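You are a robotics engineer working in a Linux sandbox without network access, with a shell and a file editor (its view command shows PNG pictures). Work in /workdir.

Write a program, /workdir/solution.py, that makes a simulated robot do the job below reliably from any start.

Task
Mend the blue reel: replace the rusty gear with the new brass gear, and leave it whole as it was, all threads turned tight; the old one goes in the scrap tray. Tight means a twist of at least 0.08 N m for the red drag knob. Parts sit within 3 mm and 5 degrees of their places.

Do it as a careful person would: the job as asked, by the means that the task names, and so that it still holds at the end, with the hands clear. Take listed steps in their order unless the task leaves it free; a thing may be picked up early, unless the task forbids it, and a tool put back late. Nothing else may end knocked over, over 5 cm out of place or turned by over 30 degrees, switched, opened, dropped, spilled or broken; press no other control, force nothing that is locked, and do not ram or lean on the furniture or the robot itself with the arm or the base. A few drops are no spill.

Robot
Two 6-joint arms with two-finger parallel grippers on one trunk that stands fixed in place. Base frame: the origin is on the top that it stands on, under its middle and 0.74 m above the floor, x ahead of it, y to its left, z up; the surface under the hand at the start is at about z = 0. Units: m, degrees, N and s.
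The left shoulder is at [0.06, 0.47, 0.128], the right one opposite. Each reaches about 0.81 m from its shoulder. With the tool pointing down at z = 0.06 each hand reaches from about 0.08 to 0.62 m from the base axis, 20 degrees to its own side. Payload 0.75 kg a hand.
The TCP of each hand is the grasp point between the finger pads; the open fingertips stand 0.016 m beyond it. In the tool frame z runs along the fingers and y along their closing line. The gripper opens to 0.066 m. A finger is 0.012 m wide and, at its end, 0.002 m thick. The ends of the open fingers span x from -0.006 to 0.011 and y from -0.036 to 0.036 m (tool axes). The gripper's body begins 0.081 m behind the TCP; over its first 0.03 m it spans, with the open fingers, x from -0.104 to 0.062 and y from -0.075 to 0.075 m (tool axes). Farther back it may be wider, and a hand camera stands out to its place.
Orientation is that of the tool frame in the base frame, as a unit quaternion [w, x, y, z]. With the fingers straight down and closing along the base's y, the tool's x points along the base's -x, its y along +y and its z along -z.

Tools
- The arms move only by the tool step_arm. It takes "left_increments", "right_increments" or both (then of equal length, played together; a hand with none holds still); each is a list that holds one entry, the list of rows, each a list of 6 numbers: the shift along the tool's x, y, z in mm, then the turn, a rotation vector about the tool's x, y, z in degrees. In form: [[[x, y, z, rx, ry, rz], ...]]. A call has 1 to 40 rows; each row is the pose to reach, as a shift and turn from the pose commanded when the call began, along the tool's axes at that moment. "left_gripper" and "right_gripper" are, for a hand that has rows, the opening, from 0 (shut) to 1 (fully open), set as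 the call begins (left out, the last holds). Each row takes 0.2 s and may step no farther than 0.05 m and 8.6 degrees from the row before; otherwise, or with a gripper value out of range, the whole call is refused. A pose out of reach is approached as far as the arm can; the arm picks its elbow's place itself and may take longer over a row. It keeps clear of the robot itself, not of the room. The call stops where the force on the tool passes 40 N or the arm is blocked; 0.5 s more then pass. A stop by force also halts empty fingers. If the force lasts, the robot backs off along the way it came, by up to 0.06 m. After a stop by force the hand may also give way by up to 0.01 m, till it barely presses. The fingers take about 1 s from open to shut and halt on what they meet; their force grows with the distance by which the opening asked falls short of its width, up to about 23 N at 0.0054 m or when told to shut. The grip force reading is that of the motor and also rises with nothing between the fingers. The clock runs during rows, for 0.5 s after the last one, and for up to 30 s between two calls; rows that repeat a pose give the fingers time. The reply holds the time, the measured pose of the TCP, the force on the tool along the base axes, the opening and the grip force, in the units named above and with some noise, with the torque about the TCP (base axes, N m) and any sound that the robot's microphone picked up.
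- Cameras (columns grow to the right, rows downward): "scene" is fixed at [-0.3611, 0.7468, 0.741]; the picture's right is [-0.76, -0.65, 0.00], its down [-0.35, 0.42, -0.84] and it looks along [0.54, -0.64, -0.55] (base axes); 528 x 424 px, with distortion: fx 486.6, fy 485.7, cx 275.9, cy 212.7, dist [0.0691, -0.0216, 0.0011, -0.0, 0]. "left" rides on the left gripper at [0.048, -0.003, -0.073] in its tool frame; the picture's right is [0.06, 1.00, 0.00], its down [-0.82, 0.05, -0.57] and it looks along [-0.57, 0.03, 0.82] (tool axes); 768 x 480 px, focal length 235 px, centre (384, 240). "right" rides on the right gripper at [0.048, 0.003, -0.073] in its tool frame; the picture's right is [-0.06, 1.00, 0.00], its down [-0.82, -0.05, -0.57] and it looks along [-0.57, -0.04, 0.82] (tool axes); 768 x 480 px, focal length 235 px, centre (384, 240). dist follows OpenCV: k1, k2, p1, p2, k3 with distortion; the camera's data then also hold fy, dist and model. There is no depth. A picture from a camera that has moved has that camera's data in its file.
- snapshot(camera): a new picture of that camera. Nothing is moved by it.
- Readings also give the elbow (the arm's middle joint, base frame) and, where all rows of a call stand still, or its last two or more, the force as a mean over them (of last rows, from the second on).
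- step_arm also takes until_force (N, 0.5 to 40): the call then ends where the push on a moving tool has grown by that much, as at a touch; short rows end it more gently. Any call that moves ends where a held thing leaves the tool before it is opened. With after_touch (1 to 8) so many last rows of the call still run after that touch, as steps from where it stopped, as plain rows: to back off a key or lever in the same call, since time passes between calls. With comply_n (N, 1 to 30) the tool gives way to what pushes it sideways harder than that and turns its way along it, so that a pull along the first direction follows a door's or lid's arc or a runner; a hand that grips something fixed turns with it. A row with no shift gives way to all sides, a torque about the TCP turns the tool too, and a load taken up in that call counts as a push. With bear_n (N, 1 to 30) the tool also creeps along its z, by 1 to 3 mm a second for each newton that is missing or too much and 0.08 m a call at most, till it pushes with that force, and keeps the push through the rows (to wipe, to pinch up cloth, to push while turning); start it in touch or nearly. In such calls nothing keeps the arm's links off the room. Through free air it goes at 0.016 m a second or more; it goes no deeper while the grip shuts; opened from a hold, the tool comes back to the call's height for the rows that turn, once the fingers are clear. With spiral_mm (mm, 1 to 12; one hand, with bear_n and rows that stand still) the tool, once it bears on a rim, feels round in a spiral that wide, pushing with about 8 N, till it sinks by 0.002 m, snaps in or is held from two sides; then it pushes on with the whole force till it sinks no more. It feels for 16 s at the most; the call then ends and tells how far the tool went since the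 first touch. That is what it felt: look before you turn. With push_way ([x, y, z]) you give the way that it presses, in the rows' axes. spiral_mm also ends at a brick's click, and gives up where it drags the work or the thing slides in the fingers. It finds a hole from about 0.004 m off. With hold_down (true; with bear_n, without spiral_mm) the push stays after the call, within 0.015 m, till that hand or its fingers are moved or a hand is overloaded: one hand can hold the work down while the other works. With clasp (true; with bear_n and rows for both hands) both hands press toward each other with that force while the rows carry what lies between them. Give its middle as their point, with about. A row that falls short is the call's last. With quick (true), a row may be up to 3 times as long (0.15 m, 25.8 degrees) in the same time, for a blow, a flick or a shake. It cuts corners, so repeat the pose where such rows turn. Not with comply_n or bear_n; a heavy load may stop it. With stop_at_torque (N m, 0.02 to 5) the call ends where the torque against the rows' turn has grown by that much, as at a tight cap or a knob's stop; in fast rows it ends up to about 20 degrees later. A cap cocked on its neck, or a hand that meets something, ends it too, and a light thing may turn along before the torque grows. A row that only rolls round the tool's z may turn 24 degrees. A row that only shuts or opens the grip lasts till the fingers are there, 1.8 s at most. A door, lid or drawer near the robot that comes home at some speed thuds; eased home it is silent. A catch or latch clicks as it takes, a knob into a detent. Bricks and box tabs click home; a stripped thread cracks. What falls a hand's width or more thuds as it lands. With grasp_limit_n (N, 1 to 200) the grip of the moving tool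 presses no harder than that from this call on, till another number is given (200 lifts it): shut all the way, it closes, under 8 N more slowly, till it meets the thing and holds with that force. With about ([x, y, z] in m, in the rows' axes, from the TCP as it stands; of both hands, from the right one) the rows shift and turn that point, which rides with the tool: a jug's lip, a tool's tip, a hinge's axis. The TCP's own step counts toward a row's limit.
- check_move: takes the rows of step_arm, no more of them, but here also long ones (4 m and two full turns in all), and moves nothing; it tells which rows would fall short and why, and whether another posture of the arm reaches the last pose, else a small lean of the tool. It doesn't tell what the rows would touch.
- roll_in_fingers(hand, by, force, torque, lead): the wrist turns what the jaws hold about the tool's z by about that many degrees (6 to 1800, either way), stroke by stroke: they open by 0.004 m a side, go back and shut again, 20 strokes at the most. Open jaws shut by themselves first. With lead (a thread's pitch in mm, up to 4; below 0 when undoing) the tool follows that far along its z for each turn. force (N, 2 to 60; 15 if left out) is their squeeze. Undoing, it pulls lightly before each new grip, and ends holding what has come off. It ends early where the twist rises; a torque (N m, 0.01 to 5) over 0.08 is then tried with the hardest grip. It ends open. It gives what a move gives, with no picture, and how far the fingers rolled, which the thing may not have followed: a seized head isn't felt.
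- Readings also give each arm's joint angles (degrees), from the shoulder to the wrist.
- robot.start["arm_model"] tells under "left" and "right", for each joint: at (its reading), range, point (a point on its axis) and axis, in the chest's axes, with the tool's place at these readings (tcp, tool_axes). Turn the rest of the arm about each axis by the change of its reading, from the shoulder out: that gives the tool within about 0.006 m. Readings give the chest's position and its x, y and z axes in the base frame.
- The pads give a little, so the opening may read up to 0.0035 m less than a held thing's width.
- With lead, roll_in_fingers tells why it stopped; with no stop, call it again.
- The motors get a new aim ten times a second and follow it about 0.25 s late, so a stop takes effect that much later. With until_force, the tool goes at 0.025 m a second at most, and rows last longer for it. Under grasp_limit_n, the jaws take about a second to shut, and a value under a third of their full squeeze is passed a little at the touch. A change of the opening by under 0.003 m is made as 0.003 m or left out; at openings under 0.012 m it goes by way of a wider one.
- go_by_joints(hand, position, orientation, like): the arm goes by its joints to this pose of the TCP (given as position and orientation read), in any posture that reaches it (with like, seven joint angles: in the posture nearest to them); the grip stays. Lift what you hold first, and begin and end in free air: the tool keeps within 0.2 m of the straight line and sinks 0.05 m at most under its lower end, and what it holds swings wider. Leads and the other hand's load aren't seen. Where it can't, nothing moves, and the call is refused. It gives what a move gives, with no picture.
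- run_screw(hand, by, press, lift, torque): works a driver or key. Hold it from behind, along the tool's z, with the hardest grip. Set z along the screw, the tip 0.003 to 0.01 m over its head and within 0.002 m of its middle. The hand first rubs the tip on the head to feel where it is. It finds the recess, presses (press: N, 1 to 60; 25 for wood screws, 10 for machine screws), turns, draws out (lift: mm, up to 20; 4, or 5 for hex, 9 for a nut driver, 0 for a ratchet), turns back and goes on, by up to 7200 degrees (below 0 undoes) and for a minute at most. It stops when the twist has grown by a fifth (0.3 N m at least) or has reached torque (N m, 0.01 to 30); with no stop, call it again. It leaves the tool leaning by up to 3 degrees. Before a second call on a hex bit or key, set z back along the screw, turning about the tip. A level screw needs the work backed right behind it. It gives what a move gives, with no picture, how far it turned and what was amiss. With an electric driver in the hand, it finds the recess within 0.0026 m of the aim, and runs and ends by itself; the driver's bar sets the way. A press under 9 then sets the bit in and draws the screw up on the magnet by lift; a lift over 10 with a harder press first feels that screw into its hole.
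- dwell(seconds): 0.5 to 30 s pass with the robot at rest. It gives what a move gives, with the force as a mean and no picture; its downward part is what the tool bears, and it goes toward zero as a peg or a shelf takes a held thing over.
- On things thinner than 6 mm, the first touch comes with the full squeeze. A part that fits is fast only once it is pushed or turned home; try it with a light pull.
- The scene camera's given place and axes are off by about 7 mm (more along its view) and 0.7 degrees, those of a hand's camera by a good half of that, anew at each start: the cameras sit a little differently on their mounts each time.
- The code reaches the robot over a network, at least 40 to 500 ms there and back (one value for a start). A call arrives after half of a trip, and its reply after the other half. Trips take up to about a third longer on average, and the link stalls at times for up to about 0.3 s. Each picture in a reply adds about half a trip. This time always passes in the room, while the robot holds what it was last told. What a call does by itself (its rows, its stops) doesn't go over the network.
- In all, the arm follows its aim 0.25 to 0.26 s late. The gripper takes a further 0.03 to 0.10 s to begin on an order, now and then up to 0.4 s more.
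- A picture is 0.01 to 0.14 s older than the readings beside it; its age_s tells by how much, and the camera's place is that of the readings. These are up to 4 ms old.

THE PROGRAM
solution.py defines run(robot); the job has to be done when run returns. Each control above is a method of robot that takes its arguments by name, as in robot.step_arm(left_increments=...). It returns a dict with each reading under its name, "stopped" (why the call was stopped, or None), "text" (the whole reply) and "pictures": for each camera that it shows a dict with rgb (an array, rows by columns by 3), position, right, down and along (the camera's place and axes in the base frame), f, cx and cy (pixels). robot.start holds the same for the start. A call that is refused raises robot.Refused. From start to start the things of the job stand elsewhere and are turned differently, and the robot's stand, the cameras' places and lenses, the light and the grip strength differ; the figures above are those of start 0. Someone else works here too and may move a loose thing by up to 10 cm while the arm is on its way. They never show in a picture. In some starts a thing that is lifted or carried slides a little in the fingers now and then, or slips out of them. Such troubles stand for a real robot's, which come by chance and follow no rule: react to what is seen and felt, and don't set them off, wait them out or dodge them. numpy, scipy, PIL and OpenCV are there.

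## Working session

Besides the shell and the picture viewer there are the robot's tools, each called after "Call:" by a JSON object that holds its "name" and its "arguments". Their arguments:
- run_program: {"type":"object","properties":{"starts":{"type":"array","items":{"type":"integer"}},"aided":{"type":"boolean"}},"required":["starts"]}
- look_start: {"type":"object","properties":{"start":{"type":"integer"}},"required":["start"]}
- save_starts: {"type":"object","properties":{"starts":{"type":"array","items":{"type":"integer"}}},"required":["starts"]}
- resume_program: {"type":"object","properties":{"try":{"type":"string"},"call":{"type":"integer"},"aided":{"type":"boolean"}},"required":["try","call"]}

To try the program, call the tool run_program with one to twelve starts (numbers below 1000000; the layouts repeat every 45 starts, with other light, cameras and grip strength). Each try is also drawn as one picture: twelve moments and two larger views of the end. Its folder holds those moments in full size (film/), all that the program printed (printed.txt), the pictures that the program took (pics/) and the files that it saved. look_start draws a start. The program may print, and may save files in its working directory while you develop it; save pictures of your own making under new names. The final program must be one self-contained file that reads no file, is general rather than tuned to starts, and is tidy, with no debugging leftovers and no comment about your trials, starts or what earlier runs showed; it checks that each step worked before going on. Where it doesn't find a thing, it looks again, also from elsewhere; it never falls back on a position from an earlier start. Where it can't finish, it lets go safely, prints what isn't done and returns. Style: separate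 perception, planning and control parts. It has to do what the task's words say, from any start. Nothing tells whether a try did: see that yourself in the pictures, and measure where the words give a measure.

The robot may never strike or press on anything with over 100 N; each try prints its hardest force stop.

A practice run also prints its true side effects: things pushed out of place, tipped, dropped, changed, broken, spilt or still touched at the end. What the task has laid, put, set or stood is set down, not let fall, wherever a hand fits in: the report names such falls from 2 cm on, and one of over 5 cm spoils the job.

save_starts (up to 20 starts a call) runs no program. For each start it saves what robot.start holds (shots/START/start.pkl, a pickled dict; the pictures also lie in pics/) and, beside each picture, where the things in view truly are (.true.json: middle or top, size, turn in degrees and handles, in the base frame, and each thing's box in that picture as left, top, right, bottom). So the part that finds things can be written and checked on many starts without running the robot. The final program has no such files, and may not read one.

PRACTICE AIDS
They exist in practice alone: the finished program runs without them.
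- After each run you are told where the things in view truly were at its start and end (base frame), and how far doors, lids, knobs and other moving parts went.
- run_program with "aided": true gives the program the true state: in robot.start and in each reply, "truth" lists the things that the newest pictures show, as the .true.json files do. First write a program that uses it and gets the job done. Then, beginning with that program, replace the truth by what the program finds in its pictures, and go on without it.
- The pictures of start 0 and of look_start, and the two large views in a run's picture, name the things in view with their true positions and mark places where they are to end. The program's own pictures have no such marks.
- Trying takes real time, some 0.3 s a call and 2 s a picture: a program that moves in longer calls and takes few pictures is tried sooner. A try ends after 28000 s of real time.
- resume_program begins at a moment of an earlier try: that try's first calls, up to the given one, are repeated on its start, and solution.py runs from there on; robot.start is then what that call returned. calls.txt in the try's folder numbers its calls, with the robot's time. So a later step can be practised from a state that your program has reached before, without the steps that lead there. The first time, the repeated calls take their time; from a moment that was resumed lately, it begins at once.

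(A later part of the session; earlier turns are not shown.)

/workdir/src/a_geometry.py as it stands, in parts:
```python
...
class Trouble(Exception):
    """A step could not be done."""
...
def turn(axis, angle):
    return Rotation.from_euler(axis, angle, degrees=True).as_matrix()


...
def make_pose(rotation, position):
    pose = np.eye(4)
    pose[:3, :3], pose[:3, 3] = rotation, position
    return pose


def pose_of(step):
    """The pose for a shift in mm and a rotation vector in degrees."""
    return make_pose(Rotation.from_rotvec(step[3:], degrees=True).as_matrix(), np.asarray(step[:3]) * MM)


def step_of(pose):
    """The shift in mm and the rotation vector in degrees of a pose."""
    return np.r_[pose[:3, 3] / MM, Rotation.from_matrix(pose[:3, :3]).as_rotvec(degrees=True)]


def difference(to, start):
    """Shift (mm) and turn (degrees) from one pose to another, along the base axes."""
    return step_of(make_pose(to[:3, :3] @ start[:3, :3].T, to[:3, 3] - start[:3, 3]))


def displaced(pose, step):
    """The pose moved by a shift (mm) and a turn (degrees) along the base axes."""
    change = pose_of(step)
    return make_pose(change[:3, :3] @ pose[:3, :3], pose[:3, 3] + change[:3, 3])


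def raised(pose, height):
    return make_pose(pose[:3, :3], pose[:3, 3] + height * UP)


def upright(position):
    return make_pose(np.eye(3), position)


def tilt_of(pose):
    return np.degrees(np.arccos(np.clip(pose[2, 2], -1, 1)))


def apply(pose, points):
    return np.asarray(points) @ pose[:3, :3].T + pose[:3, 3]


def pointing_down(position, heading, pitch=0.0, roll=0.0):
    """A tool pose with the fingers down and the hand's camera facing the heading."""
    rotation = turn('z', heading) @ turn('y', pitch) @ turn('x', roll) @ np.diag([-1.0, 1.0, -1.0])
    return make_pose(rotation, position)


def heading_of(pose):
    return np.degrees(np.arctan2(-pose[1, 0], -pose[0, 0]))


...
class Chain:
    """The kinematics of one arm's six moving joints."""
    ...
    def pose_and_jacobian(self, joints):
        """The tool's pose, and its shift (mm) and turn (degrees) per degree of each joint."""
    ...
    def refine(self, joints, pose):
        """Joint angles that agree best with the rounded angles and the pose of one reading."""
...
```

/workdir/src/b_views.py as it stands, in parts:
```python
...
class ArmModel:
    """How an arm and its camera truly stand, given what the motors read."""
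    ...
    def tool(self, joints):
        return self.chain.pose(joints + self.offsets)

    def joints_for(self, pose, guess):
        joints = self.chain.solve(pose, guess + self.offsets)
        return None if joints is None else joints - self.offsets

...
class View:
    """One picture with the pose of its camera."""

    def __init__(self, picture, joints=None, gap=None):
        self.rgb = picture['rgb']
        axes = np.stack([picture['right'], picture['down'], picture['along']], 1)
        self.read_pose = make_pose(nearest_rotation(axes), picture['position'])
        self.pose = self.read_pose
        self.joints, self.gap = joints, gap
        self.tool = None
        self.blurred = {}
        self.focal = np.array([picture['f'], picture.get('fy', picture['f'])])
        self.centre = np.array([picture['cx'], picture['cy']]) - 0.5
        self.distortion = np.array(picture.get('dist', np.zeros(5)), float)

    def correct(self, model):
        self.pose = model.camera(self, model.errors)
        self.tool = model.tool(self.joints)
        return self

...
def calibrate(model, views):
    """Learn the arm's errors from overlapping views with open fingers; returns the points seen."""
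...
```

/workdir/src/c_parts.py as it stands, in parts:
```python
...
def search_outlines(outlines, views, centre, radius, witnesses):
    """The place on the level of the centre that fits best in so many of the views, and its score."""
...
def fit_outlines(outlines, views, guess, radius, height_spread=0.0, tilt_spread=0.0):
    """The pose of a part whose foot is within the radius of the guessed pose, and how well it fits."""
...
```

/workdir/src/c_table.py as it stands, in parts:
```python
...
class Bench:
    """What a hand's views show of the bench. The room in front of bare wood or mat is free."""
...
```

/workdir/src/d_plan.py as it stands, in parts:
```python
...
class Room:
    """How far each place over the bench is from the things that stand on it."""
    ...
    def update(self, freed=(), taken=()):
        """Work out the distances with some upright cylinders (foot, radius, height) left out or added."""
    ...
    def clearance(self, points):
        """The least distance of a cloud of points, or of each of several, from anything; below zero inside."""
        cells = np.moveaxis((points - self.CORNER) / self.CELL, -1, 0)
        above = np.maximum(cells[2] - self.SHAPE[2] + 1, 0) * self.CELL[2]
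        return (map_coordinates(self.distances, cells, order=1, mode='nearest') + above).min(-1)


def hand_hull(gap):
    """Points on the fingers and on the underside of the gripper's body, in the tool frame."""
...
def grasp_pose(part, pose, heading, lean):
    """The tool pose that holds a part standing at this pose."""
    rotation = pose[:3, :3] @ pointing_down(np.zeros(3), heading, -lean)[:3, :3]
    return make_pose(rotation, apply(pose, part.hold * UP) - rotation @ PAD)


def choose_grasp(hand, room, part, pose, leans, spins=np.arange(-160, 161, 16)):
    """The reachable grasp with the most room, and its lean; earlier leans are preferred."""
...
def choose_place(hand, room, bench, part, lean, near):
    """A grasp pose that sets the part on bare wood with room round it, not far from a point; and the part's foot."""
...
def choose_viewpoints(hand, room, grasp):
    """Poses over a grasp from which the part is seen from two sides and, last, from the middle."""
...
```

View /workdir/tmp/a.png

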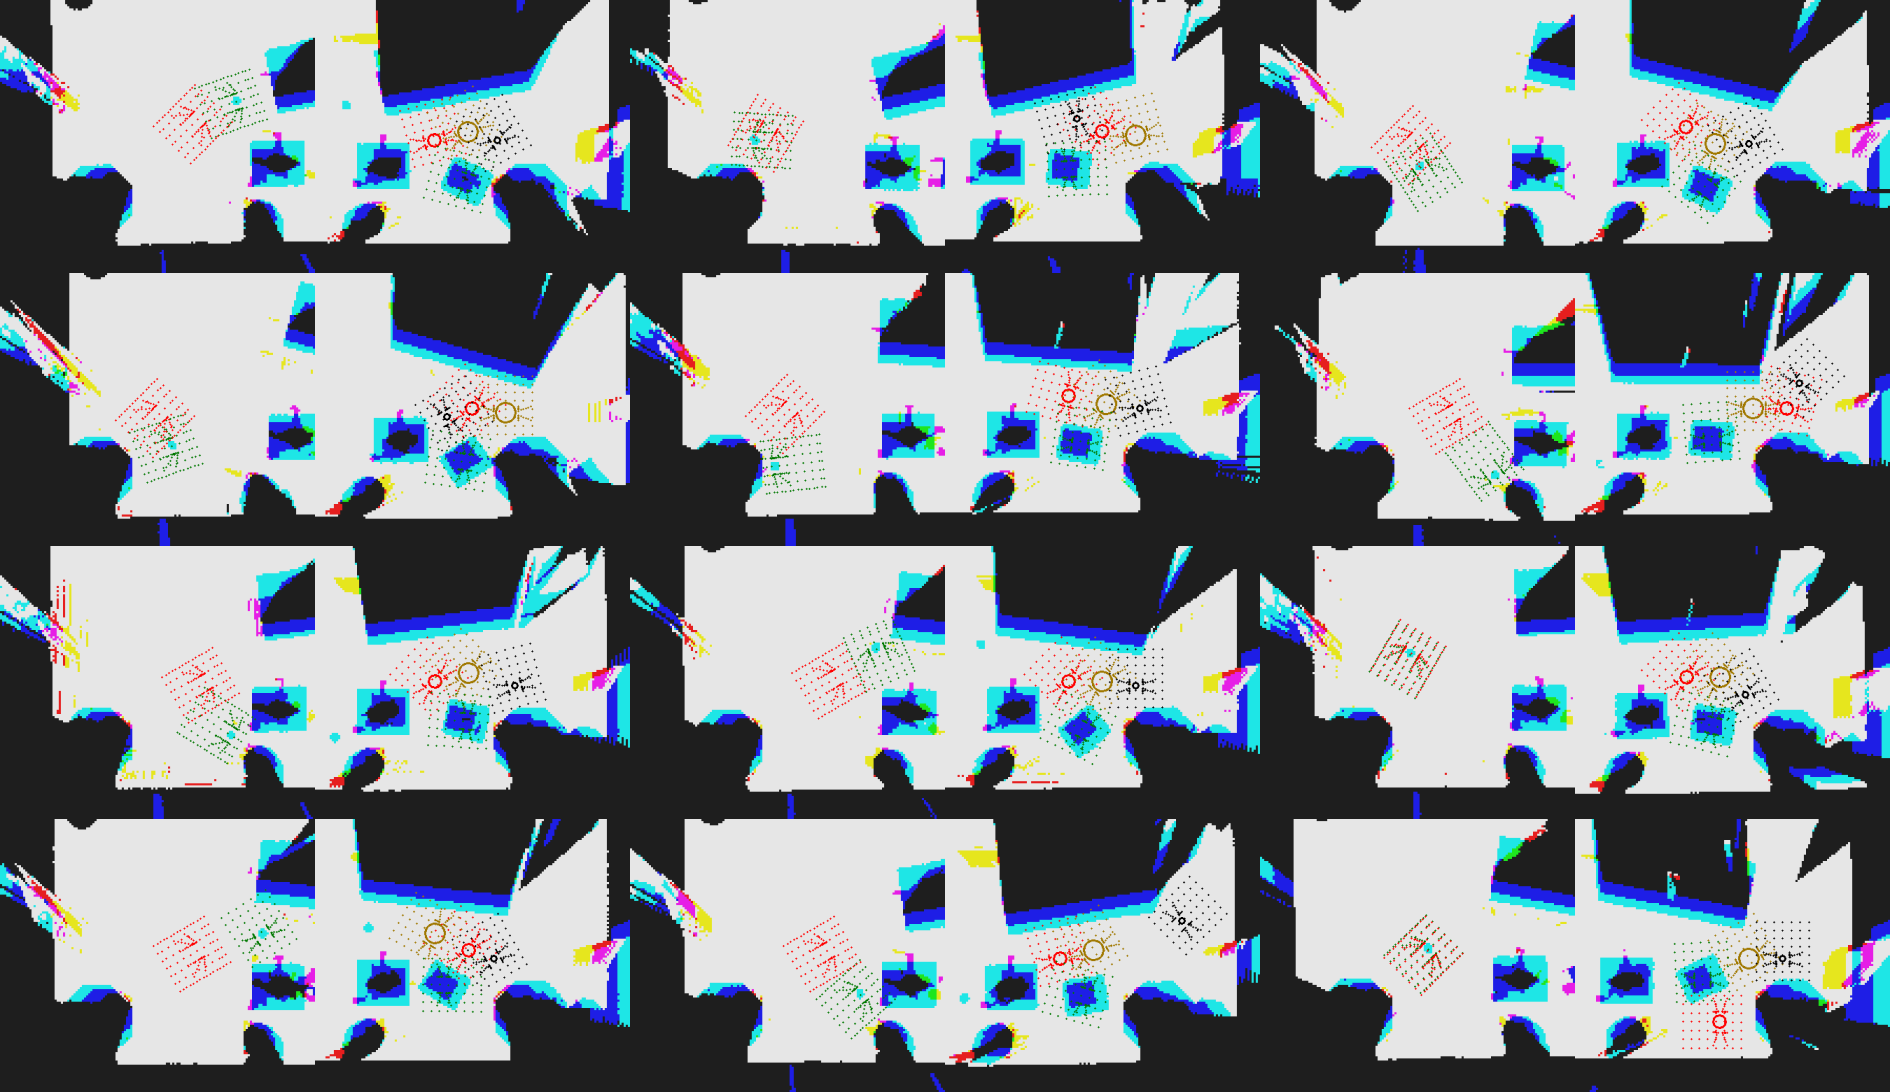

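```bash
cd /workdir && cat > src/e_hand.py <<'E'
# =============================================================================
# Control: one arm with its gripper and camera
# =============================================================================

WAIST, SHOULDER, ELBOW, FOREARM, WRIST, ROLL = range(6)


def eased(count):
    """Parts of a way, one for each row, that start and end gently."""
    parts = np.arange(1, count + 1) / count
    return parts - 0.7 * np.sin(2 * np.pi * parts) / (2 * np.pi)


class Hand:
    """Moves an arm to true poses, making up for the friction of its joints."""

    FULL_GAP = 0.066
    TRAVEL_HEIGHT = 0.25

    def __init__(self, robot, side):
        self.robot, self.side = robot, side
        self.chain = Chain(robot.start, side)
        self.model = ArmModel(self.chain)
        self.note(robot.start)
        self.aim = self.chain.pose(self.joints)     # the pose last commanded, in the motors' terms
        self.aim_known = False

    def note(self, reply):
        w, x, y, z = reply[self.side + '_orientation']
        read = make_pose(Rotation.from_quat([x, y, z, w]).as_matrix(), reply[self.side + '_position'])
        self.joints = self.chain.refine(np.array(reply[self.side + '_joint angles'])[self.chain.moving], read)
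        self.gap = reply[self.side + '_finger_gap']
        self.reply = reply

    @property
    def pose(self):
        return self.model.tool(self.joints)

    @property
    def position(self):
        return self.pose[:3, 3]

    @property
    def twist(self):
        """The torque (N m) with which the tool turns clockwise, as seen from above."""
        return -np.array(self.reply[self.side + '_ft_torque']) @ self.pose[:3, 2]

    def look(self):
        picture = self.robot.snapshot(camera=self.side)['pictures'][self.side]
        return View(picture, self.joints).correct(self.model)

    # ---- kinematics

    def bearing(self, point):
        """The heading at which the wrist stands straight over this point."""
        offset = np.asarray(point)[:2] - self.chain.shoulder[:2]
        return np.degrees(np.arctan2(offset[1], offset[0]))

    def over(self, position, lean=0.0, spin=0.0, sway=0.0):
        """The pose at this position with the fingers leaning away from the shoulder, then spun about themselves."""
        return pointing_down(position, self.bearing(position), -lean, sway) @ pose_of([0, 0, 0, 0, 0, spin])

    def solve(self, pose):
        """The joint angles of the usual posture for a pose, or None."""
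        bearing = self.bearing(pose[:3, 3])
        spin = (bearing - heading_of(pose) + 180) % 360 - 180
        joints = self.model.joints_for(pose, np.array([bearing, 10, 90, 0, 75, spin]))
        if joints is None or (np.minimum(joints - self.chain.limits[:, 0], self.chain.limits[:, 1] - joints) < 3).any():
            return None
        return joints if abs(joints[FOREARM]) < 70 and joints[ELBOW] > 25 else None

    def can_reach(self, pose):
        return self.solve(pose) is not None

    def solve_leaning(self, pose):
        """Joint angles for a pose, with the fingers leaning more or less if it cannot be reached as it is."""
        across = turn('z', self.bearing(pose[:3, 3]))[:, 1]
        for lean in (0, 8, -8, 16, -16, 24, -24, 32, -32, 42, -42, 55):
            joints = self.solve(displaced(pose, np.r_[0, 0, 0, across * lean]))
            if joints is not None:
                return joints
        raise Trouble(f'the {self.side} hand cannot reach {pose[:3, 3].round(3)}')

    def line(self, start, end, pace, guess):
        """Joint angles along a straight line; pace is the mean way a row."""
        step, path = difference(end, start), [guess]
        for part in eased(int(np.ceil(max(np.linalg.norm(step[:3]) * MM / pace, np.linalg.norm(step[3:]) / 4.5))) + 1):
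            path.append(self.model.joints_for(displaced(start, step * part), path[-1]))
            if path[-1] is None:
                raise Trouble(f'the {self.side} hand cannot go straight to {end[:3, 3].round(3)}')
        return path[1:]

    def sweep(self, waypoints):
        """Joint angles that pass evenly from one waypoint to the next."""
        places = np.array([self.chain.pose(joints)[:3, 3] for joints in waypoints])
        rows = np.maximum(np.linalg.norm(np.diff(places, axis=0), axis=1) / 0.027,
                          np.abs(np.diff(waypoints, axis=0)).max(1) / 5.5)
        marks = np.r_[0, np.cumsum(rows + 1e-6)]
        at = eased(int(np.ceil(marks[-1])) + 1) * marks[-1]
        return list(np.transpose([np.interp(at, marks, angles) for angles in np.transpose(waypoints)]))

    def column(self, pose, height):
        """Joint angles at steps straight over a pose, up to a height."""
        rise = height - pose[2, 3]
        count = int(np.ceil(rise / 0.04)) if rise > 2 * MM else 0
        return [self.solve_leaning(raised(pose, rise * step / count)) for step in range(1, count + 1)]

    def arc_to(self, carried, target, free):
        """The joint angles that bring a point riding with the tool onto the target, by the free joints alone."""
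        joints = self.joints.copy()
        for _ in range(4):
            pose, jacobian = self.chain.pose_and_jacobian(joints + self.model.offsets)
            point = apply(pose, carried)
            slopes = jacobian[:3] + np.radians(np.cross(jacobian[3:].T, point - pose[:3, 3])).T / MM
            joints[free] += np.linalg.lstsq(slopes[:, free], (target - point) / MM, rcond=None)[0]
        return joints

    # ---- commands

    def aim_for(self, joints, way=0.0):
        """The aim that leaves the joints at these angles; way is +1, -1 or 0 as each rises, sinks or rests."""
        lever = np.radians(np.linalg.norm((self.chain.pose(joints)[:3, 3] - self.chain.shoulder)[:2])) / MM
        rising = np.array([-0.18, 0.105 * lever - 0.62, -0.13, -0.18, -0.22, -0.20])
        sinking = np.array([0.16, 0.27 * lever + 0.30, 0.82, 0.17, 0.25, 0.22])
        return self.chain.pose(joints - (rising + sinking) / 2 - way * (rising - sinking) / 2)

    def anchor(self):
        """Command a whole pose in free air, so that later rows count from a known one."""
        aim = self.aim_for(self.joints)
        x, y, z, w = Rotation.from_matrix(aim[:3, :3]).as_quat()
        try:
            self.note(self.robot.go_by_joints(hand=self.side, position=aim[:3, 3].tolist(), orientation=[w, x, y, z],
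                                              like=self.reply[self.side + '_joint angles']))
        except self.robot.Refused:
            return
        self.aim, self.aim_known = aim, True

    def send(self, aims, gap=None, **options):
        """Play the aims as rows, split as the robot demands; returns whether a stop that was asked for came."""
        rows, last = [], self.aim
        for aim in aims:
            step = step_of(inv(last) @ aim)
            longest_turn = 23.6 if np.abs(step[:5]).max() < 1e-6 else 8.4
            parts = int(np.ceil(max(np.linalg.norm(step[:3]) / 48, np.linalg.norm(step[3:]) / longest_turn, 1)))
            rows += [last @ pose_of(step * part / parts) for part in range(1, parts + 1)]
            last = aim
        if gap is not None:
            options[self.side + '_gripper'] = float(np.clip(gap / self.FULL_GAP, 0, 1))
        for first in range(0, len(rows), 40):
            batch = rows[first:first + 40]
            options[self.side + '_increments'] = [[step_of(inv(self.aim) @ aim).tolist() for aim in batch]]
            self.note(self.robot.step_arm(**options))
            self.aim = batch[-1]
            if self.reply['stopped']:
                self.aim, self.aim_known = self.aim_for(self.joints), False
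                if 'stop_at_torque' in options:
                    return True
                raise Trouble(f"the {self.side} arm was stopped: {self.reply['stopped']}")
        return False

    def play(self, path, **options):
        """Follow joint angles, leading each moving joint by its lag; a joint with next to no way rests."""
        aims, reached, way = [], self.joints, np.zeros(6)
        for joints in path:
            moving = (np.abs(joints - reached) > 0.08) | ((joints - reached) * way > 0)
            way = np.where(moving, np.sign(joints - reached), way)
            reached = np.where(moving, joints, reached)
            aims.append(self.aim_for(reached, way))
        self.send(aims, **options)

    def move(self, *poses, pace=0.022, **options):
        """Go through the poses in straight lines."""
        path, start = [], self.pose
        for pose in poses:
            path += self.line(start, pose, pace, path[-1] if path else self.joints)
            start = pose
        self.play(path, **options)

    def rise(self, height=TRAVEL_HEIGHT, **options):
        waypoints = self.column(self.pose, height)
        if waypoints:
            self.play(self.sweep([self.joints] + waypoints), **options)

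    def travel(self, pose, height=TRAVEL_HEIGHT, **options):
        """Go up, across at a height that clears everything, and down to a pose in free air."""
        if not self.aim_known:
            self.rise(height)
            self.anchor()
        up = [self.joints] + self.column(self.pose, height)
        down = self.column(pose, height)[::-1] + [self.solve_leaning(pose)]
        self.play([joints for leg in (up, [up[-1], down[0]], down) if len(leg) > 1 for joints in self.sweep(leg)], **options)
        if np.linalg.norm(self.model.tool(down[-1])[:3, 3] - self.position) > 3 * MM:
            self.anchor()

    def reach(self, pose, tolerance, **options):
        """Come down to a pose; after a miss, come down again with the miss allowed for."""
        goal = pose
        self.move(goal, pace=0.012, **options)
        for _ in range(3):
            miss = difference(pose, self.pose)[:3]
            if np.linalg.norm(miss) * MM < tolerance:
                return
            if np.linalg.norm(miss) > 6:
                raise Trouble(f'something is in the way of the {self.side} hand')
            goal = displaced(goal, np.r_[0.8 * miss, 0, 0, 0])
            self.move(raised(goal, 0.014), goal, pace=0.007)

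    def set_gap(self, gap, relax=False):
        """Open or shut the fingers while the arm rests; with relax it stops pressing."""
        self.send([self.aim_for(self.joints) if relax else self.aim] * (2 if gap else 3), gap=gap)

    def roll_to(self, angle, step=23.5, **options):
        """Turn the wrist alone to this reading, which grows clockwise as seen from above."""
        way = angle - self.joints[ROLL]
        angles = np.linspace(0, way, int(np.ceil(abs(way) / step)) + 2)[1:]
        return self.send([self.aim @ pose_of([0, 0, 0, 0, 0, a]) for a in angles], **options)

    def line_up(self, carried, target, tolerance=0.45 * MM):
        """Set waist and wrist so that the shoulder alone lowers a carried point onto the target.

        Joints stick and then jump, so each setting is made with a run-up and is checked by the readings."""
        run_up, lever = np.array([0.9, 0, 0, 0, -1.6, 0]), np.array([7.5, 0, 0, 0, 3.7, 0]) * MM
        trim = np.zeros(6)
        for attempt in range(8):
            wanted = self.arc_to(carried, target, [WAIST, SHOULDER, WRIST])
            amiss = np.abs((self.joints - wanted) * lever) > tolerance * (1 + 0.15 * max(attempt - 3, 0))
            if not amiss.any():
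                return
            goal, way = np.where(amiss, wanted + trim, self.joints), np.sign(run_up) * amiss
            self.send([self.aim_for(goal - run_up * amiss, -way)] * 2
                      + [self.aim_for(goal - run_up * amiss * left, way) for left in (0.55, 0.2, 0.05, 0)])
            trim -= 0.6 * np.clip(self.joints - wanted, -0.5, 0.5) * amiss

    def dip(self, carried, target):
        """Lower a carried point toward the target by the shoulder alone; returns the height that it gets to."""
        self.play(np.linspace(self.joints, self.arc_to(carried, target, [SHOULDER]), 6)[1:])
        return apply(self.pose, carried)[2]


E
sed -i 's/def __init__(self, picture, joints=None, gap=None):/def __init__(self, picture, joints):/; s/self.joints, self.gap = joints, gap/self.joints = joints/' src/b_views.py
cat > src/f_worker.py <<'E'
# =============================================================================
# Control: what one hand can do with the parts
# =============================================================================

# Viewpoints over each half of the bench: x, y, z, lean, spin and sway.
SURVEY = {'right': [(0.21, -0.36, 0.29, -20, 0, 0), (0.13, -0.30, 0.28, -10, 55, 10), (0.22, -0.22, 0.29, 22, 0, 0),
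                    (0.28, -0.28, 0.30, 0, -75, -10), (0.27, -0.15, 0.31, 10, -70, 8), (0.12, -0.18, 0.27, -5, 60, -8)],
          'left': [(0.24, 0.37, 0.27, -20, 0, 0), (0.11, 0.28, 0.26, -25, 0, 8), (0.14, 0.17, 0.26, 10, -55, 10),
                   (0.29, 0.25, 0.27, 0, 65, -10), (0.30, 0.14, 0.30, 15, 55, 0), (0.28, 0.06, 0.30, 25, -30, -8),
                   (0.22, 0.10, 0.28, 15, -70, 0)]}
# Viewpoints round the knob: back toward the shoulder, up, lean and spin.
ROUND_KNOB = {'right': [(0.0, 0.075, 0, 75), (0.03, 0.06, 20, 0), (0.0, 0.075, -8, -75), (0.0, 0.05, 0, 0)],
              'left': [(0.03, 0.075, 25, 60), (0.03, 0.075, 25, -60), (0.01, 0.075, 30, -20), (0.02, 0.055, 22, 0)]}
REST = {'right': (0.22, -0.36, 0.29), 'left': (0.24, 0.36, 0.28)}
BENCH_MIDDLE = np.array([0.18, 0.0, 0.0])
KNOB_HEIGHT = 0.16
DIP_PATTERN = [(0, 0), (1.8, 0), (-1.8, 0), (0, 1.8), (0, -1.8), (2, 2), (-2, -2), (2, -2), (-2, 2), (3.6, 0), (-3.6, 0)]


class Worker:
    """One hand with what it has seen. Each hand measures for itself, as the arms' errors differ."""

    def __init__(self, robot, side):
        self.hand = Hand(robot, side)
        self.bench = self.points = None
        self.shaft = None       # the pose of the shaft's tip
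        self.lean = 0           # how far the fingers must lean to work at the reel
        self.places = {}        # the feet of the parts that lie on the bench
        self.headings = {}      # the headings with which parts were set down
        self.held = None        # the pose of the held part in the tool frame

    # ---- looking

    def look_from(self, pose, height=Hand.TRAVEL_HEIGHT):
        self.hand.travel(pose, height, gap=Hand.FULL_GAP)
        return self.hand.look()

    def look_round(self, shift=(0, 0, 0)):
        hand = self.hand
        return [self.look_from(hand.over(np.add(viewpoint[:3], shift), *viewpoint[3:])) for viewpoint in SURVEY[hand.side]]

    def survey(self, other=None):
        """Calibrate the arm, map the bench and find the reel; the other hand's points help with the map."""
        hand, views = self.hand, []
        for shift in ((0, 0, 0), (-0.02, 0.02, 0.02), (0.01, -0.02, 0.03)):
            views += self.look_round(shift)
            points = calibrate(hand.model, views)
            knob, score = search_outlines(KNOB.outlines, views, BENCH_MIDDLE + KNOB_HEIGHT * UP, 0.25, 3)
            if len(points) >= 20 and score > KNOB.good_fit:
                break
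        else:
            raise Trouble(f'the {hand.side} camera does not find the reel')
        back = -turn('z', hand.bearing(knob))[:, 0]
        near = [self.look_from(hand.over(knob + way * back + up * UP, lean, spin), 0.2)
                for way, up, lean, spin in ROUND_KNOB[hand.side]]
        self.points = calibrate(hand.model, views + near)
        knob, score = fit_outlines(KNOB.outlines, near, upright(knob), 0.012, 0.004)
        if score < KNOB.good_fit:
            raise Trouble(f'the {hand.side} camera does not make out the drag knob')
        self.shaft = raised(knob, KNOB.seat)
        self.lean = next(lean for lean in (0, 22, 28, 34)
                         if lean == 34 or hand.can_reach(hand.over(self.tip + 0.07 * UP, lean - 2)))
        borrowed = np.zeros((0, 3)) if other is None else other.points[other.points[:, 2] > 0.015] + self.tip - other.tip
        self.bench = Bench(views + near, np.r_[self.points, borrowed])

    @property
    def tip(self):
        return self.shaft[:3, 3]

    def seat_of(self, part):
        return self.shaft @ upright(-part.seat * UP)

    def view_reel(self, height):
        """Three views of the shaft's tip from between the open fingers."""
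        hand = self.hand
        middle = hand.over(self.tip, self.lean)
        middle = raised(middle @ upright([0, 0, -0.015]), height)
        poses = [middle @ pose_of([0, 0, 0, 0, 0, spin]) for spin in (-45, 45, 0)]
        if np.linalg.norm((hand.position - self.tip)[:2]) < 0.02:
            hand.move(raised(hand.pose, max(middle[2, 3] - hand.position[2], 0)), poses[0], gap=Hand.FULL_GAP)
        else:
            hand.travel(poses[0], gap=Hand.FULL_GAP)
        views = [hand.look()]
        for pose in poses[1:]:
            hand.move(pose)
            views.append(hand.look())
        return views

    def measure_shaft(self, spool_on=False):
        """Find the shaft anew, as the reel lies loose in its cradle; returns the views."""
        outlines = SHAFT_IN_SPOOL if spool_on else BARE_SHAFT
        for height, radius in ((0.003, 0.006), (0.02, 0.015), (0.04, 0.04)):
            views = self.view_reel(height)
            shaft, score = fit_outlines(outlines, views, upright(self.tip), radius, 0.002, 0 if spool_on else 2)
            if score > SHAFT_FIT:
                self.shaft = fit_outlines(outlines, views[-1:], shaft, 0.001)[0]
                return views
        raise Trouble('the shaft is not to be seen')

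    def room(self, freed=(), apart_from=None):
        room = Room(self.bench)
        room.update(freed, [(foot, part.radius + 0.002, part.height)
                            for part, foot in self.places.items() if part is not apart_from])
        return room

    def search(self, part):
        """Find a part on the bench: round its last place first, then everywhere."""
        hand, level = self.hand, self.bench.level
        if part in self.places:
            centre = np.r_[self.places[part][:2], level]
            back = -turn('z', hand.bearing(centre))[:, 0]
            views = [self.look_from(hand.over(np.r_[(centre + 0.02 * back)[:2], 0.22], 0, spin), 0.24) for spin in (40, -40)]
            for view in views:
                self.bench.add(view)
            foot, score = search_outlines(part.outlines, views, centre, 0.13, 2)
            if score > part.good_fit:
                return foot
        views = self.look_round()
        foot, score = search_outlines(part.outlines, views, np.r_[REST[hand.side][:2], level] * [1, 0.5, 1], 0.4, 2)
        if score > part.good_fit:
            return foot
        raise Trouble(f'the {part.name} is not to be seen')

    def examine(self, part, grasp, foot, room):
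        """The pose of a part on the bench, measured from close above a grasp; None if it is not there."""
        poses = choose_viewpoints(self.hand, room, grasp)
        views = [self.look_from(poses[0])]
        for pose in poses[1:]:
            self.hand.move(pose)
            views.append(self.hand.look())
        pose, score = fit_outlines(part.outlines, views, upright(foot), 0.012, 0.003)
        if part is BRASS_GEAR:
            leaning, score = fit_outlines(part.outlines, views, pose, 0.003, 0.002, 8)
            pose = leaning if tilt_of(leaning) > 6 else pose
        return pose if score > part.good_fit else None

    def see_held(self, part):
        """Measure where a part sits between the fingers."""
        pose, score = fit_outlines(part.outlines, [self.hand.look()], self.hand.pose @ self.held, 0.007)
        if score < 0.7 * part.good_fit:
            raise Trouble(f'the {part.name} does not sit in the fingers as it should')
        self.held = inv(self.hand.pose) @ pose

    # ---- taking

    def check_grip(self, part):
        if abs(self.hand.gap - (2 * part.radius - 1.3 * MM)) > 2.5 * MM:
            raise Trouble(f'the fingers do not hold the {part.name}')

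    def grip(self, part, pose, grasp):
        self.hand.reach(grasp, 1.4 * MM, gap=part.opening)
        self.hand.set_gap(0)
        self.check_grip(part)
        self.held = inv(self.hand.pose) @ pose

    def take_from_bench(self, part):
        """Pick a part up; returns whether it is held so that it can go onto the shaft."""
        hand = self.hand
        for attempt in range(4):
            if attempt or part not in self.headings:
                self.places[part] = self.search(part)
            foot = self.places[part]
            room = self.room([(foot, part.radius + 0.01, part.height + 0.02)], part)
            if part in self.headings and not attempt:
                grasp, lean = grasp_pose(part, upright(foot), self.headings[part], self.lean), self.lean
            else:
                grasp, lean = choose_grasp(hand, room, part, upright(foot), (self.lean, 0, -15, 22))
            pose = self.examine(part, grasp, foot, room)
            if pose is not None:
                break
        else:
            raise Trouble(f'the {part.name} is not where it seemed to be')
        self.places[part] = pose[:3, 3]
        standing = upright(apply(pose, part.hold * UP) - part.hold * UP)
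        grasp = grasp_pose(part, standing, heading_of(grasp), lean)
        hand.move(raised(grasp, 0.03), gap=part.opening)
        self.grip(part, standing, grasp)
        hand.move(raised(grasp, HOVER))
        self.check_grip(part)
        del self.places[part]
        return lean == self.lean and tilt_of(pose) == 0

    def take_from_shaft(self, part, pose):
        """Draw a part off the shaft; the hand starts over the shaft's tip."""
        hand = self.hand
        grasp = grasp_pose(part, pose, hand.bearing(self.tip), self.lean)
        self.grip(part, pose, grasp)
        way = self.tip[2] + 0.015 - pose[2, 3]
        hand.move(upright(self.shaft[:3, 2] * way) @ hand.pose, pace=0.009)
        self.check_grip(part)

    # ---- putting

    def holding(self, point, target, rotation):
        """The tool pose with this rotation that brings a point of the held part to the target."""
        return make_pose(rotation, target - rotation @ apply(self.held, point))

    def let_go(self, part):
        self.hand.set_gap(part.opening, relax=True)
        self.held = None

    def set_down(self, part, grasp, foot):
        """Lower the held part until the bench bears it, and let go; returns its foot."""
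        hand = self.hand
        down = self.holding(np.zeros(3), foot, grasp[:3, :3])
        hand.travel(raised(down, HOVER))
        self.check_grip(part)
        hand.move(raised(down, 0.012))
        hand.move(raised(down, -0.004), pace=0.005)
        foot = apply(hand.pose, self.held[:3, 3])
        if foot[2] > self.bench.level + 0.016:
            hand.move(raised(down, HOVER))
            raise Trouble(f'something lies where the {part.name} should go')
        self.let_go(part)
        hand.move(raised(hand.pose, 0.02), pace=0.01)
        return foot

    def put_aside(self, part):
        lean = np.degrees(np.arctan2(self.held[0, 2], -self.held[2, 2])) * -1
        grasp, foot = choose_place(self.hand, self.room(), self.bench, part, lean, self.hand.position)
        self.places[part], self.headings[part] = self.set_down(part, grasp, foot), heading_of(grasp)

    def find_tray(self):
        """The middle of the tray's floor, as it stands now."""
        hand, bench = self.hand, self.bench
        tray, _ = bench.find_tray([view for view, _ in bench.sights], BENCH_MIDDLE, 0.4, self.tip)
        for attempt in range(4):
            seen_from = tray
            hand.travel(hand.over(np.r_[tray[:2], 0.23], -10, (0, 0, 70, -70)[attempt]), 0.23)
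            tray, score = bench.find_tray([hand.look()], tray, 0.12 + 0.1 * (attempt > 1), self.tip)
            if score < TRAY_FIT:
                tray = seen_from
            elif np.linalg.norm(tray - seen_from) < 0.02:
                return tray
        raise Trouble('the scrap tray is not to be seen')

    def put_in_tray(self, part):
        tray = self.find_tray()
        grasp, _ = choose_grasp(self.hand, self.room([(tray, 0.085, 0.12)]), part, upright(tray), (0, -10, -20))
        self.set_down(part, grasp, tray)

    def thread_on(self, part):
        """Find the shaft's tip with the held part's bore and slip the bore over it."""
        hand, mouth = self.hand, part.mouth * UP
        rotation = grasp_pose(part, self.shaft, hand.bearing(self.tip), self.lean)[:3, :3]
        outward, sideways = turn('z', hand.bearing(self.tip))[:, :2].T
        hand.travel(self.holding(np.zeros(3), self.tip + 0.016 * UP, rotation))
        self.check_grip(part)
        self.see_held(part)

        # Set down beside the bore first: that tells how high the part is held.
        carried, beside = apply(self.held, mouth), self.tip + 0.0045 * sideways
        hand.move(self.holding(mouth, beside + 0.007 * UP, rotation), pace=0.01)
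        excess = hand.dip(carried, beside - 0.006 * UP) - self.tip[2] + 0.4 * MM
        if excess < -0.004:
            hand.move(self.holding(np.zeros(3), beside + 0.016 * UP, rotation))
            raise Trouble(f'the {part.name} does not meet the shaft')
        sight = apply(hand.pose, self.held[:3, 3] + 0) - hand.camera_position
        self.held = inv(hand.pose) @ upright(-sight * excess / sight[2]) @ hand.pose @ self.held
        carried = apply(self.held, mouth)

        for along, across in DIP_PATTERN:
            target = self.tip + (along * outward + across * sideways) * MM
            hand.move(raised(hand.pose, 0.011), self.holding(mouth, target + 0.007 * UP, rotation), pace=0.008)
            hand.line_up(carried, target)
            if hand.dip(carried, target - 0.007 * UP) < self.tip[2] - 0.0027:
                return
        hand.move(self.holding(np.zeros(3), self.tip + 0.016 * UP, rotation))
        raise Trouble(f'the {part.name} does not go onto the shaft')

    def slide_home(self, part):
        """Slide the held part down the shaft to its seat and let go."""
        hand = self.hand
        for push in (0.002, 0.005, 0.009):
            way = apply(hand.pose, self.held[:3, 3])[2] - self.seat_of(part)[2, 3]
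            hand.move(upright(-self.shaft[:3, 2] * (way + push)) @ hand.pose, pace=0.006)
            if apply(hand.pose, self.held[:3, 3])[2] < self.seat_of(part)[2, 3] + 0.002:
                self.let_go(part)
                return
        raise Trouble(f'the {part.name} sticks on the shaft')

    # ---- the drag knob

    def stroke(self, grasp, start, end, **options):
        """Take the knob at one wrist angle and turn it to another; returns whether it became tight."""
        hand = self.hand
        hand.set_gap(KNOB.opening - 0.006)
        hand.roll_to(start)
        miss = difference(hand.pose, grasp)[:3]
        if np.linalg.norm(miss[:2]) > 1.6 or not -2.5 < miss[2] < 1.8:
            spun = make_pose(hand.pose[:3, :3], grasp[:3, 3])
            hand.move(raised(spun, 0.012), pace=0.007)
            hand.reach(spun, 1.0 * MM)
        hand.set_gap(0)
        self.check_grip(KNOB)
        return hand.roll_to(end, **options)

    def knob_grasp(self, knob):
        """The grasp with the wrist's axis on the knob's."""
        return self.hand.over(knob[:3, 3] + (KNOB.hold + PAD[2]) * UP)

    def measure_knob(self):
        views = self.view_reel(0.018)
        knob, score = fit_outlines(KNOB.outlines, views, upright(self.seat_of(KNOB)[:3, 3] + 0.003 * UP), 0.008, 0.003)
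        if score < KNOB.good_fit:
            raise Trouble('the drag knob is not on the shaft')
        return knob

    def unscrew_knob(self):
        """Turn the knob until it has risen to the end of its thread; returns its pose."""
        hand, tight = self.hand, self.measure_knob()
        knob = tight
        for strokes in (9, 4, 4, 4):
            grasp = self.knob_grasp(upright(np.r_[knob[:2, 3], tight[2, 3]]))
            hand.reach(grasp, 1.0 * MM, gap=KNOB.opening)
            for stroke in range(strokes):
                self.stroke(raised(grasp, knob[2, 3] - tight[2, 3] + 0.8 * MM * min(stroke, 6) * (strokes == 9)), 165, -165)
            hand.set_gap(KNOB.opening)
            knob = self.measure_knob()
            if knob[2, 3] > tight[2, 3] + 0.005:
                return knob
        raise Trouble('the drag knob does not come loose')

    def screw_knob(self):
        """Screw the knob, which the fingers hold on the shaft's tip, down tight."""
        hand = self.hand
        centre = apply(hand.pose, self.held[:3, 3])
        hand.roll_to(-165)
        hand.roll_to(165, stop_at_torque=0.15)
        self.held = None
        grasp = self.knob_grasp(upright(np.r_[centre[:2], self.seat_of(KNOB)[2, 3]]))
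        for stroke in range(14):
            if self.stroke(raised(grasp, MM * max(3 - stroke, 0)), -165, 165, stop_at_torque=0.15):
                break
        for _ in range(4):
            self.stroke(grasp, -60, 60, step=4, stop_at_torque=0.17)
            if hand.twist > 0.19:
                break
        hand.set_gap(KNOB.opening, relax=True)

    def rest(self):
        self.hand.travel(self.hand.over(REST[self.hand.side], -10), gap=Hand.FULL_GAP)


SHAFT_FIT = 0.15
TRAY_FIT = 0.45
E
cat > src/g_job.py <<'E'


# =============================================================================
# The job
# =============================================================================

def run(robot):
    right, left = Worker(robot, 'right'), Worker(robot, 'left')
    right.survey()
    right.rest()
    left.survey(right)
    left.places[BRASS_GEAR] = search_outlines(BRASS_GEAR.outlines, [v for v, _ in left.bench.sights], np.array([.2, .2, left.bench.level]), .3, 2)[0]
    left.rest()
    right.take_from_shaft(KNOB, right.unscrew_knob())
    right.put_aside(KNOB)
    for part in (SPOOL, BEARING, RUSTY_GEAR):
        right.measure_shaft(part is SPOOL)
        right.take_from_shaft(part, right.seat_of(part))
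        right.put_in_tray(part) if part is RUSTY_GEAR else right.put_aside(part)
    right.rest()
    for worker, part in ((left, BRASS_GEAR), (right, BEARING), (right, SPOOL), (right, KNOB)):
        worker.measure_shaft(part is KNOB)
        while not worker.take_from_bench(part):
            worker.put_aside(part)
        worker.thread_on(part)
        if part is KNOB:
            worker.screw_knob()
            worker.measure_knob()
        else:
            worker.slide_home(part)
        if part in (BRASS_GEAR, KNOB):
            worker.rest()
E
python - <<'E'
s=open('/workdir/src/f_worker.py').read()
s=s.replace("""        self.see_held(part)

        # Set""","""        camera = self.see_held(part)

        # Set""")
s=s.replace("""        sight = apply(hand.pose, self.held[:3, 3] + 0) - hand.camera_position
""","""        sight = hand.pose[:3, :3] @ (apply(self.held, part.height / 2 * UP) - camera)
""")
s=s.replace('''        """Measure where a part sits between the fingers."""
        pose, score = fit_outlines(part.outlines, [self.hand.look()], self.hand.pose @ self.held, 0.007)
''','''        """Measure where a part sits between the fingers; returns the camera's place in the tool frame."""
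        view = self.hand.look()
        pose, score = fit_outlines(part.outlines, [view], self.hand.pose @ self.held, 0.007)
''')
s=s.replace("""        self.held = inv(self.hand.pose) @ pose

    # ---- taking""","""        self.held = inv(self.hand.pose) @ pose
        return apply(inv(self.hand.pose), view.position)

    # ---- taking""")
open('/workdir/src/f_worker.py','w').write(s)
E
cat > trace.py <<'E'
# development wrapper: logs what the program does
import pickle,time,traceback,functools,glob
for f in sorted(glob.glob('/workdir/src/[a-y]_*.py')): exec(compile(open(f).read(),f,'exec'))
np.set_printoptions(precision=4,suppress=True,linewidth=220)
class T: f=None; views=[]; stack=[]; clock=0; robot=None; fits=[]; extra={}
def L(*a): print(f'{T.clock:5.0f}',' '*len(T.stack),*a,file=T.f,flush=True)
def short(x):
    if isinstance(x,Part): return x.name
    if isinstance(x,np.ndarray) and x.shape==(4,4): return f'{(x[:3,3]*1e3).round(1)} t{tilt_of(x):.1f}'
    if isinstance(x,np.ndarray) and x.shape==(3,): return str((x*1e3).round(1))
    if isinstance(x,(float,np.floating)): return '%.4g'%x
    if isinstance(x,tuple) and len(x)<4 and not isinstance(x[0],(Ring,Flanks)): return '('+', '.join(map(short,x))+')'
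    if isinstance(x,(bool,int,np.bool_,str)) or x is None: return str(x)
    return '.'
def wrap(owner,name,after=None,head=True):
    fn=getattr(owner,name) if owner else globals()[name]
    @functools.wraps(fn)
    def g(*a,**k):
        if head: L('>',name,*map(short,a))
        T.stack.append(name+(':'+a[1].name if len(a)>1 and isinstance(a[1],Part) else ''))
        try: r=fn(*a,**k)
        except Trouble as e: T.stack.pop(); L('!!',name,e); raise
        except BaseException: T.stack.pop(); raise
        T.stack.pop()
        if after: L('<',name,after(r,*a))
        return r
    setattr(owner,name,g) if owner else globals().__setitem__(name,g)
_note=Hand.note
def note(s,r):
    _note(s,r); T.clock=r.get('clock',T.clock)
    if r.get('stopped'): L('STOP',r['stopped'])
    snd=[l for l in r.get('text','').split('\n') if any(w in l.lower() for w in ('sound','heard','thud','click','crack','short','clear of'))]
    if snd and T.clock: L('SOUND',[x[:200] for x in snd])
Hand.note=note
def look(s):
    r=s.robot.snapshot(camera=s.side); v=View(r['pictures'][s.side],s.joints).correct(s.model); v.id=len(T.views); v.tag=s.side+' '+'/'.join(T.stack); v.gap=s.gap; v.clock=T.clock; v.truth=r.get('truth'); T.views.append(v); return v
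Hand.look=look
def err(r,s,*p): return f'{short(s.position)} err {difference(s.pose,[x for x in p if isinstance(x,np.ndarray) and x.shape==(4,4)][-1])[:3].round(1)} gap {s.gap}'
for m in ('move','travel'): wrap(Hand,m,err,False)
wrap(Hand,'anchor',lambda r,s:s.aim_known,False)
wrap(Hand,'set_gap',lambda r,s,*a:f'{s.gap} {short(s.position)}',False)
wrap(Hand,'roll_to',lambda r,s,*a:f'{r} j7 {s.joints[5]:.0f} twist {s.twist:.3f} gap {s.gap} {short(s.position)}',False)
wrap(Hand,'dip',lambda r,s,c,t:f'stays {(r-t[2])*1e3:.1f} off {((apply(s.pose,c)-t)*1e3).round(1)[:2]}',False)
wrap(Hand,'line_up',lambda r,s,*a:'',False)
def fitlog(r,o,v,*a): T.fits.append(('/'.join(T.stack),[x.id for x in v],a,r)); return f'views {[x.id for x in v]} from {short(a[0])} -> {short(r)}'
for m in ('fit_outlines','search_outlines'): wrap(None,m,fitlog,False)
wrap(None,'calibrate',lambda r,m,v:f'{len(r)} {m.errors.round(1)}',False)
wrap(None,'choose_grasp',lambda r,h,room,part,*a:f'{short(r)} spin {h.solve(r[0])[5]:.0f} room {1e3*room.clearance(apply(r[0],hand_hull(part.opening))):.0f}',False)
wrap(None,'choose_place',lambda r,h,room,b,part,*a:f'{short(r[1])} spin {h.solve(r[0])[5]:.0f} room {1e3*room.clearance(apply(r[0],hand_hull(part.opening))):.0f}',False)
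wrap(Bench,'find_tray',lambda r,*a:short(r),False)
for m,f in list(vars(Worker).items()):
    if callable(f) and m not in ('__init__','look_from','seat_of','room','check_grip','holding','knob_grasp','let_go','stroke','view_reel','look_round','obstacles'):
        wrap(Worker,m,(lambda r,s,*a:f'held {short(s.held)}') if m in ('grip','see_held') else None)
_run=run
def run(robot):
    T.f=open('log.txt','w'); T.views=[]; T.fits=[]; T.stack=[]; t0=time.time()
    try: _run(robot)
    except BaseException: L(traceback.format_exc()); print('FAILED',T.clock,traceback.format_exc().splitlines()[-1])
    L('done real',time.time()-t0,'cpu',time.process_time(),'views',len(T.views))
    out=[]
    for v in T.views:
        d={k:x for k,x in v.__dict__.items() if k!='blurred'}; out.append((v.tag,d))
    pickle.dump(dict(views=out,fits=T.fits,start=robot.start),open('views.pkl','wb'))
E
echo "exec(open('/workdir/trace.py').read())" > solution.py; mv trace.py tracer.py; echo "exec(open('/workdir/tracer.py').read())" > solution.py; python -c "exec(open('/workdir/solution.py').read())"; df -h /workdir | tail -1
```

```text
/dev/vda        252G  2.5G   79G   4% /
```

Call:
{"name": "run_program", "arguments": {"starts": [0,5,13,44], "aided": true}}

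```text
start 0: the program ran to its end; ended at 62 s after 29 calls; force stops 0; side effects: none; picture: runs/018_start0/film.png
truly, at the start (base frame, m): brass gear middle [0.072, 0.263, 0.01], turned 79.0 degrees; gold spool middle [0.155, -0.05, 0.133], turned -90.0 degrees; red drag knob middle [0.155, -0.05, 0.169], turned -90.0 degrees; surf scrap top [0.137, -0.219, 0.004], turned -108.0 degrees; leaflet middle [0.417, -0.247, 0.133], turned -88.0 degrees; blue reel middle [0.169, -0.029, 0.091], turned -90.0 degrees; scrap tray middle [0.137, -0.219, 0.011], turned -108.0 degrees; reel cradle middle [0.155, -0.05, 0.02], turned -90.0 degrees
truly, at the end (base frame, m): brass gear middle [0.072, 0.263, 0.01], turned 79.0 degrees; gold spool middle [0.155, -0.05, 0.133], turned -90.0 degrees; red drag knob middle [0.155, -0.05, 0.169], turned -90.0 degrees; surf scrap top [0.137, -0.219, 0.004], turned -108.0 degrees; service mat middle [0.126, 0.213, 0.002], turned -88.0 degrees; blue reel middle [0.169, -0.029, 0.091], turned -90.0 degrees; leaflet middle [0.417, -0.247, 0.133], turned -88.0 degrees; scrap tray middle [0.137, -0.219, 0.011], turned -108.0 degrees; reel cradle middle [0.155, -0.05, 0.02], turned -90.0 degrees
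FAILED 61.8 <run_path>.Trouble: the left hand cannot reach [0.29 0.25 0.27]

start 5: the program ran to its end; ended at 57 s after 30 calls; force stops 0; side effects: none; picture: runs/018_start5/film.png
truly, at the start (base frame, m): brass gear middle [0.159, 0.289, 0.009], turned 79.0 degrees; gold spool middle [0.155, -0.05, 0.133], turned -90.0 degrees; red drag knob middle [0.155, -0.05, 0.169], turned -90.0 degrees; surf scrap top [0.086, -0.231, 0.004], turned -113.0 degrees; leaflet middle [0.452, -0.239, 0.133], turned -104.0 degrees; blue reel middle [0.169, -0.029, 0.091], turned -90.0 degrees; reel cradle middle [0.155, -0.05, 0.02], turned -90.0 degrees; scrap tray middle [0.086, -0.231, 0.011], turned -113.0 degrees
truly, at the end (base frame, m): brass gear middle [0.159, 0.289, 0.009], turned 79.0 degrees; gold spool middle [0.155, -0.05, 0.133], turned -90.0 degrees; red drag knob middle [0.155, -0.05, 0.169], turned -90.0 degrees; surf scrap top [0.086, -0.231, 0.004], turned -113.0 degrees; service mat middle [0.122, 0.187, 0.002], turned -94.0 degrees; blue reel middle [0.169, -0.029, 0.091], turned -90.0 degrees; reel cradle middle [0.155, -0.05, 0.02], turned -90.0 degrees; leaflet middle [0.452, -0.239, 0.133], turned -104.0 degrees; scrap tray middle [0.086, -0.231, 0.011], turned -113.0 degrees
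FAILED 57.2 <run_path>.Trouble: the left hand cannot reach [0.29 0.25 0.27]

start 13: the program ran to its end; ended at 59 s after 29 calls; force stops 0; side effects: none; picture: runs/018_start13/film.png
truly, at the start (base frame, m): brass gear middle [0.071, 0.332, 0.006], turned -59.0 degrees; gold spool middle [0.155, -0.05, 0.133], turned -90.0 degrees; red drag knob middle [0.155, -0.05, 0.169], turned -90.0 degrees; surf scrap top [0.129, -0.238, 0.004], turned -100.0 degrees; leaflet middle [0.448, -0.184, 0.133], turned -94.0 degrees; blue reel middle [0.169, -0.029, 0.091], turned -90.0 degrees; scrap tray middle [0.129, -0.238, 0.011], turned -100.0 degrees; reel cradle middle [0.155, -0.05, 0.02], turned -90.0 degrees; service mat middle [0.125, 0.19, 0.002], turned -90.0 degrees
truly, at the end (base frame, m): brass gear middle [0.071, 0.332, 0.006], turned -59.0 degrees; gold spool middle [0.155, -0.05, 0.133], turned -90.0 degrees; red drag knob middle [0.155, -0.05, 0.169], turned -90.0 degrees; surf scrap top [0.129, -0.238, 0.004], turned -100.0 degrees; service mat middle [0.125, 0.19, 0.002], turned -90.0 degrees; blue reel middle [0.169, -0.029, 0.091], turned -90.0 degrees; scrap tray middle [0.129, -0.238, 0.011], turned -100.0 degrees; reel cradle middle [0.155, -0.05, 0.02], turned -90.0 degrees; leaflet middle [0.448, -0.184, 0.133], turned -94.0 degrees
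FAILED 58.9 <run_path>.Trouble: the left hand cannot reach [0.29 0.25 0.27]

start 44: the program ran to its end; ended at 33 s after 16 calls; force stops 0; side effects: none; picture: runs/018_start44/film.png
truly, at the start (base frame, m): brass gear middle [0.246, 0.261, 0.006], turned 157.0 degrees; gold spool middle [0.155, 0.0, 0.133], turned -90.0 degrees; red drag knob middle [0.155, 0.0, 0.169], turned -90.0 degrees; surf scrap top [0.161, -0.214, 0.004], turned -65.0 degrees; blue reel middle [0.169, 0.021, 0.091], turned -90.0 degrees; leaflet middle [0.439, -0.141, 0.133], turned -101.0 degrees; reel cradle middle [0.155, 0.0, 0.02], turned -90.0 degrees; scrap tray middle [0.161, -0.214, 0.011], turned -65.0 degrees; service mat middle [0.131, 0.266, 0.002], turned -91.0 degrees
truly, at the end (base frame, m): brass gear middle [0.246, 0.261, 0.006], turned 157.0 degrees; gold spool middle [0.155, 0.0, 0.133], turned -90.0 degrees; red drag knob middle [0.155, 0.0, 0.169], turned -90.0 degrees; surf scrap top [0.161, -0.214, 0.004], turned -65.0 degrees; blue reel middle [0.169, 0.021, 0.091], turned -90.0 degrees; reel cradle middle [0.155, 0.0, 0.02], turned -90.0 degrees; scrap tray middle [0.161, -0.214, 0.011], turned -65.0 degrees; leaflet middle [0.439, -0.141, 0.133], turned -101.0 degrees; service mat middle [0.131, 0.266, 0.002], turned -91.0 degrees
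FAILED 32.5 <run_path>.Trouble: the right arm was stopped: stopped in row 13 (right hand): the arm was blocked (hand on the other arm); the commanded pose is now the measured one
```

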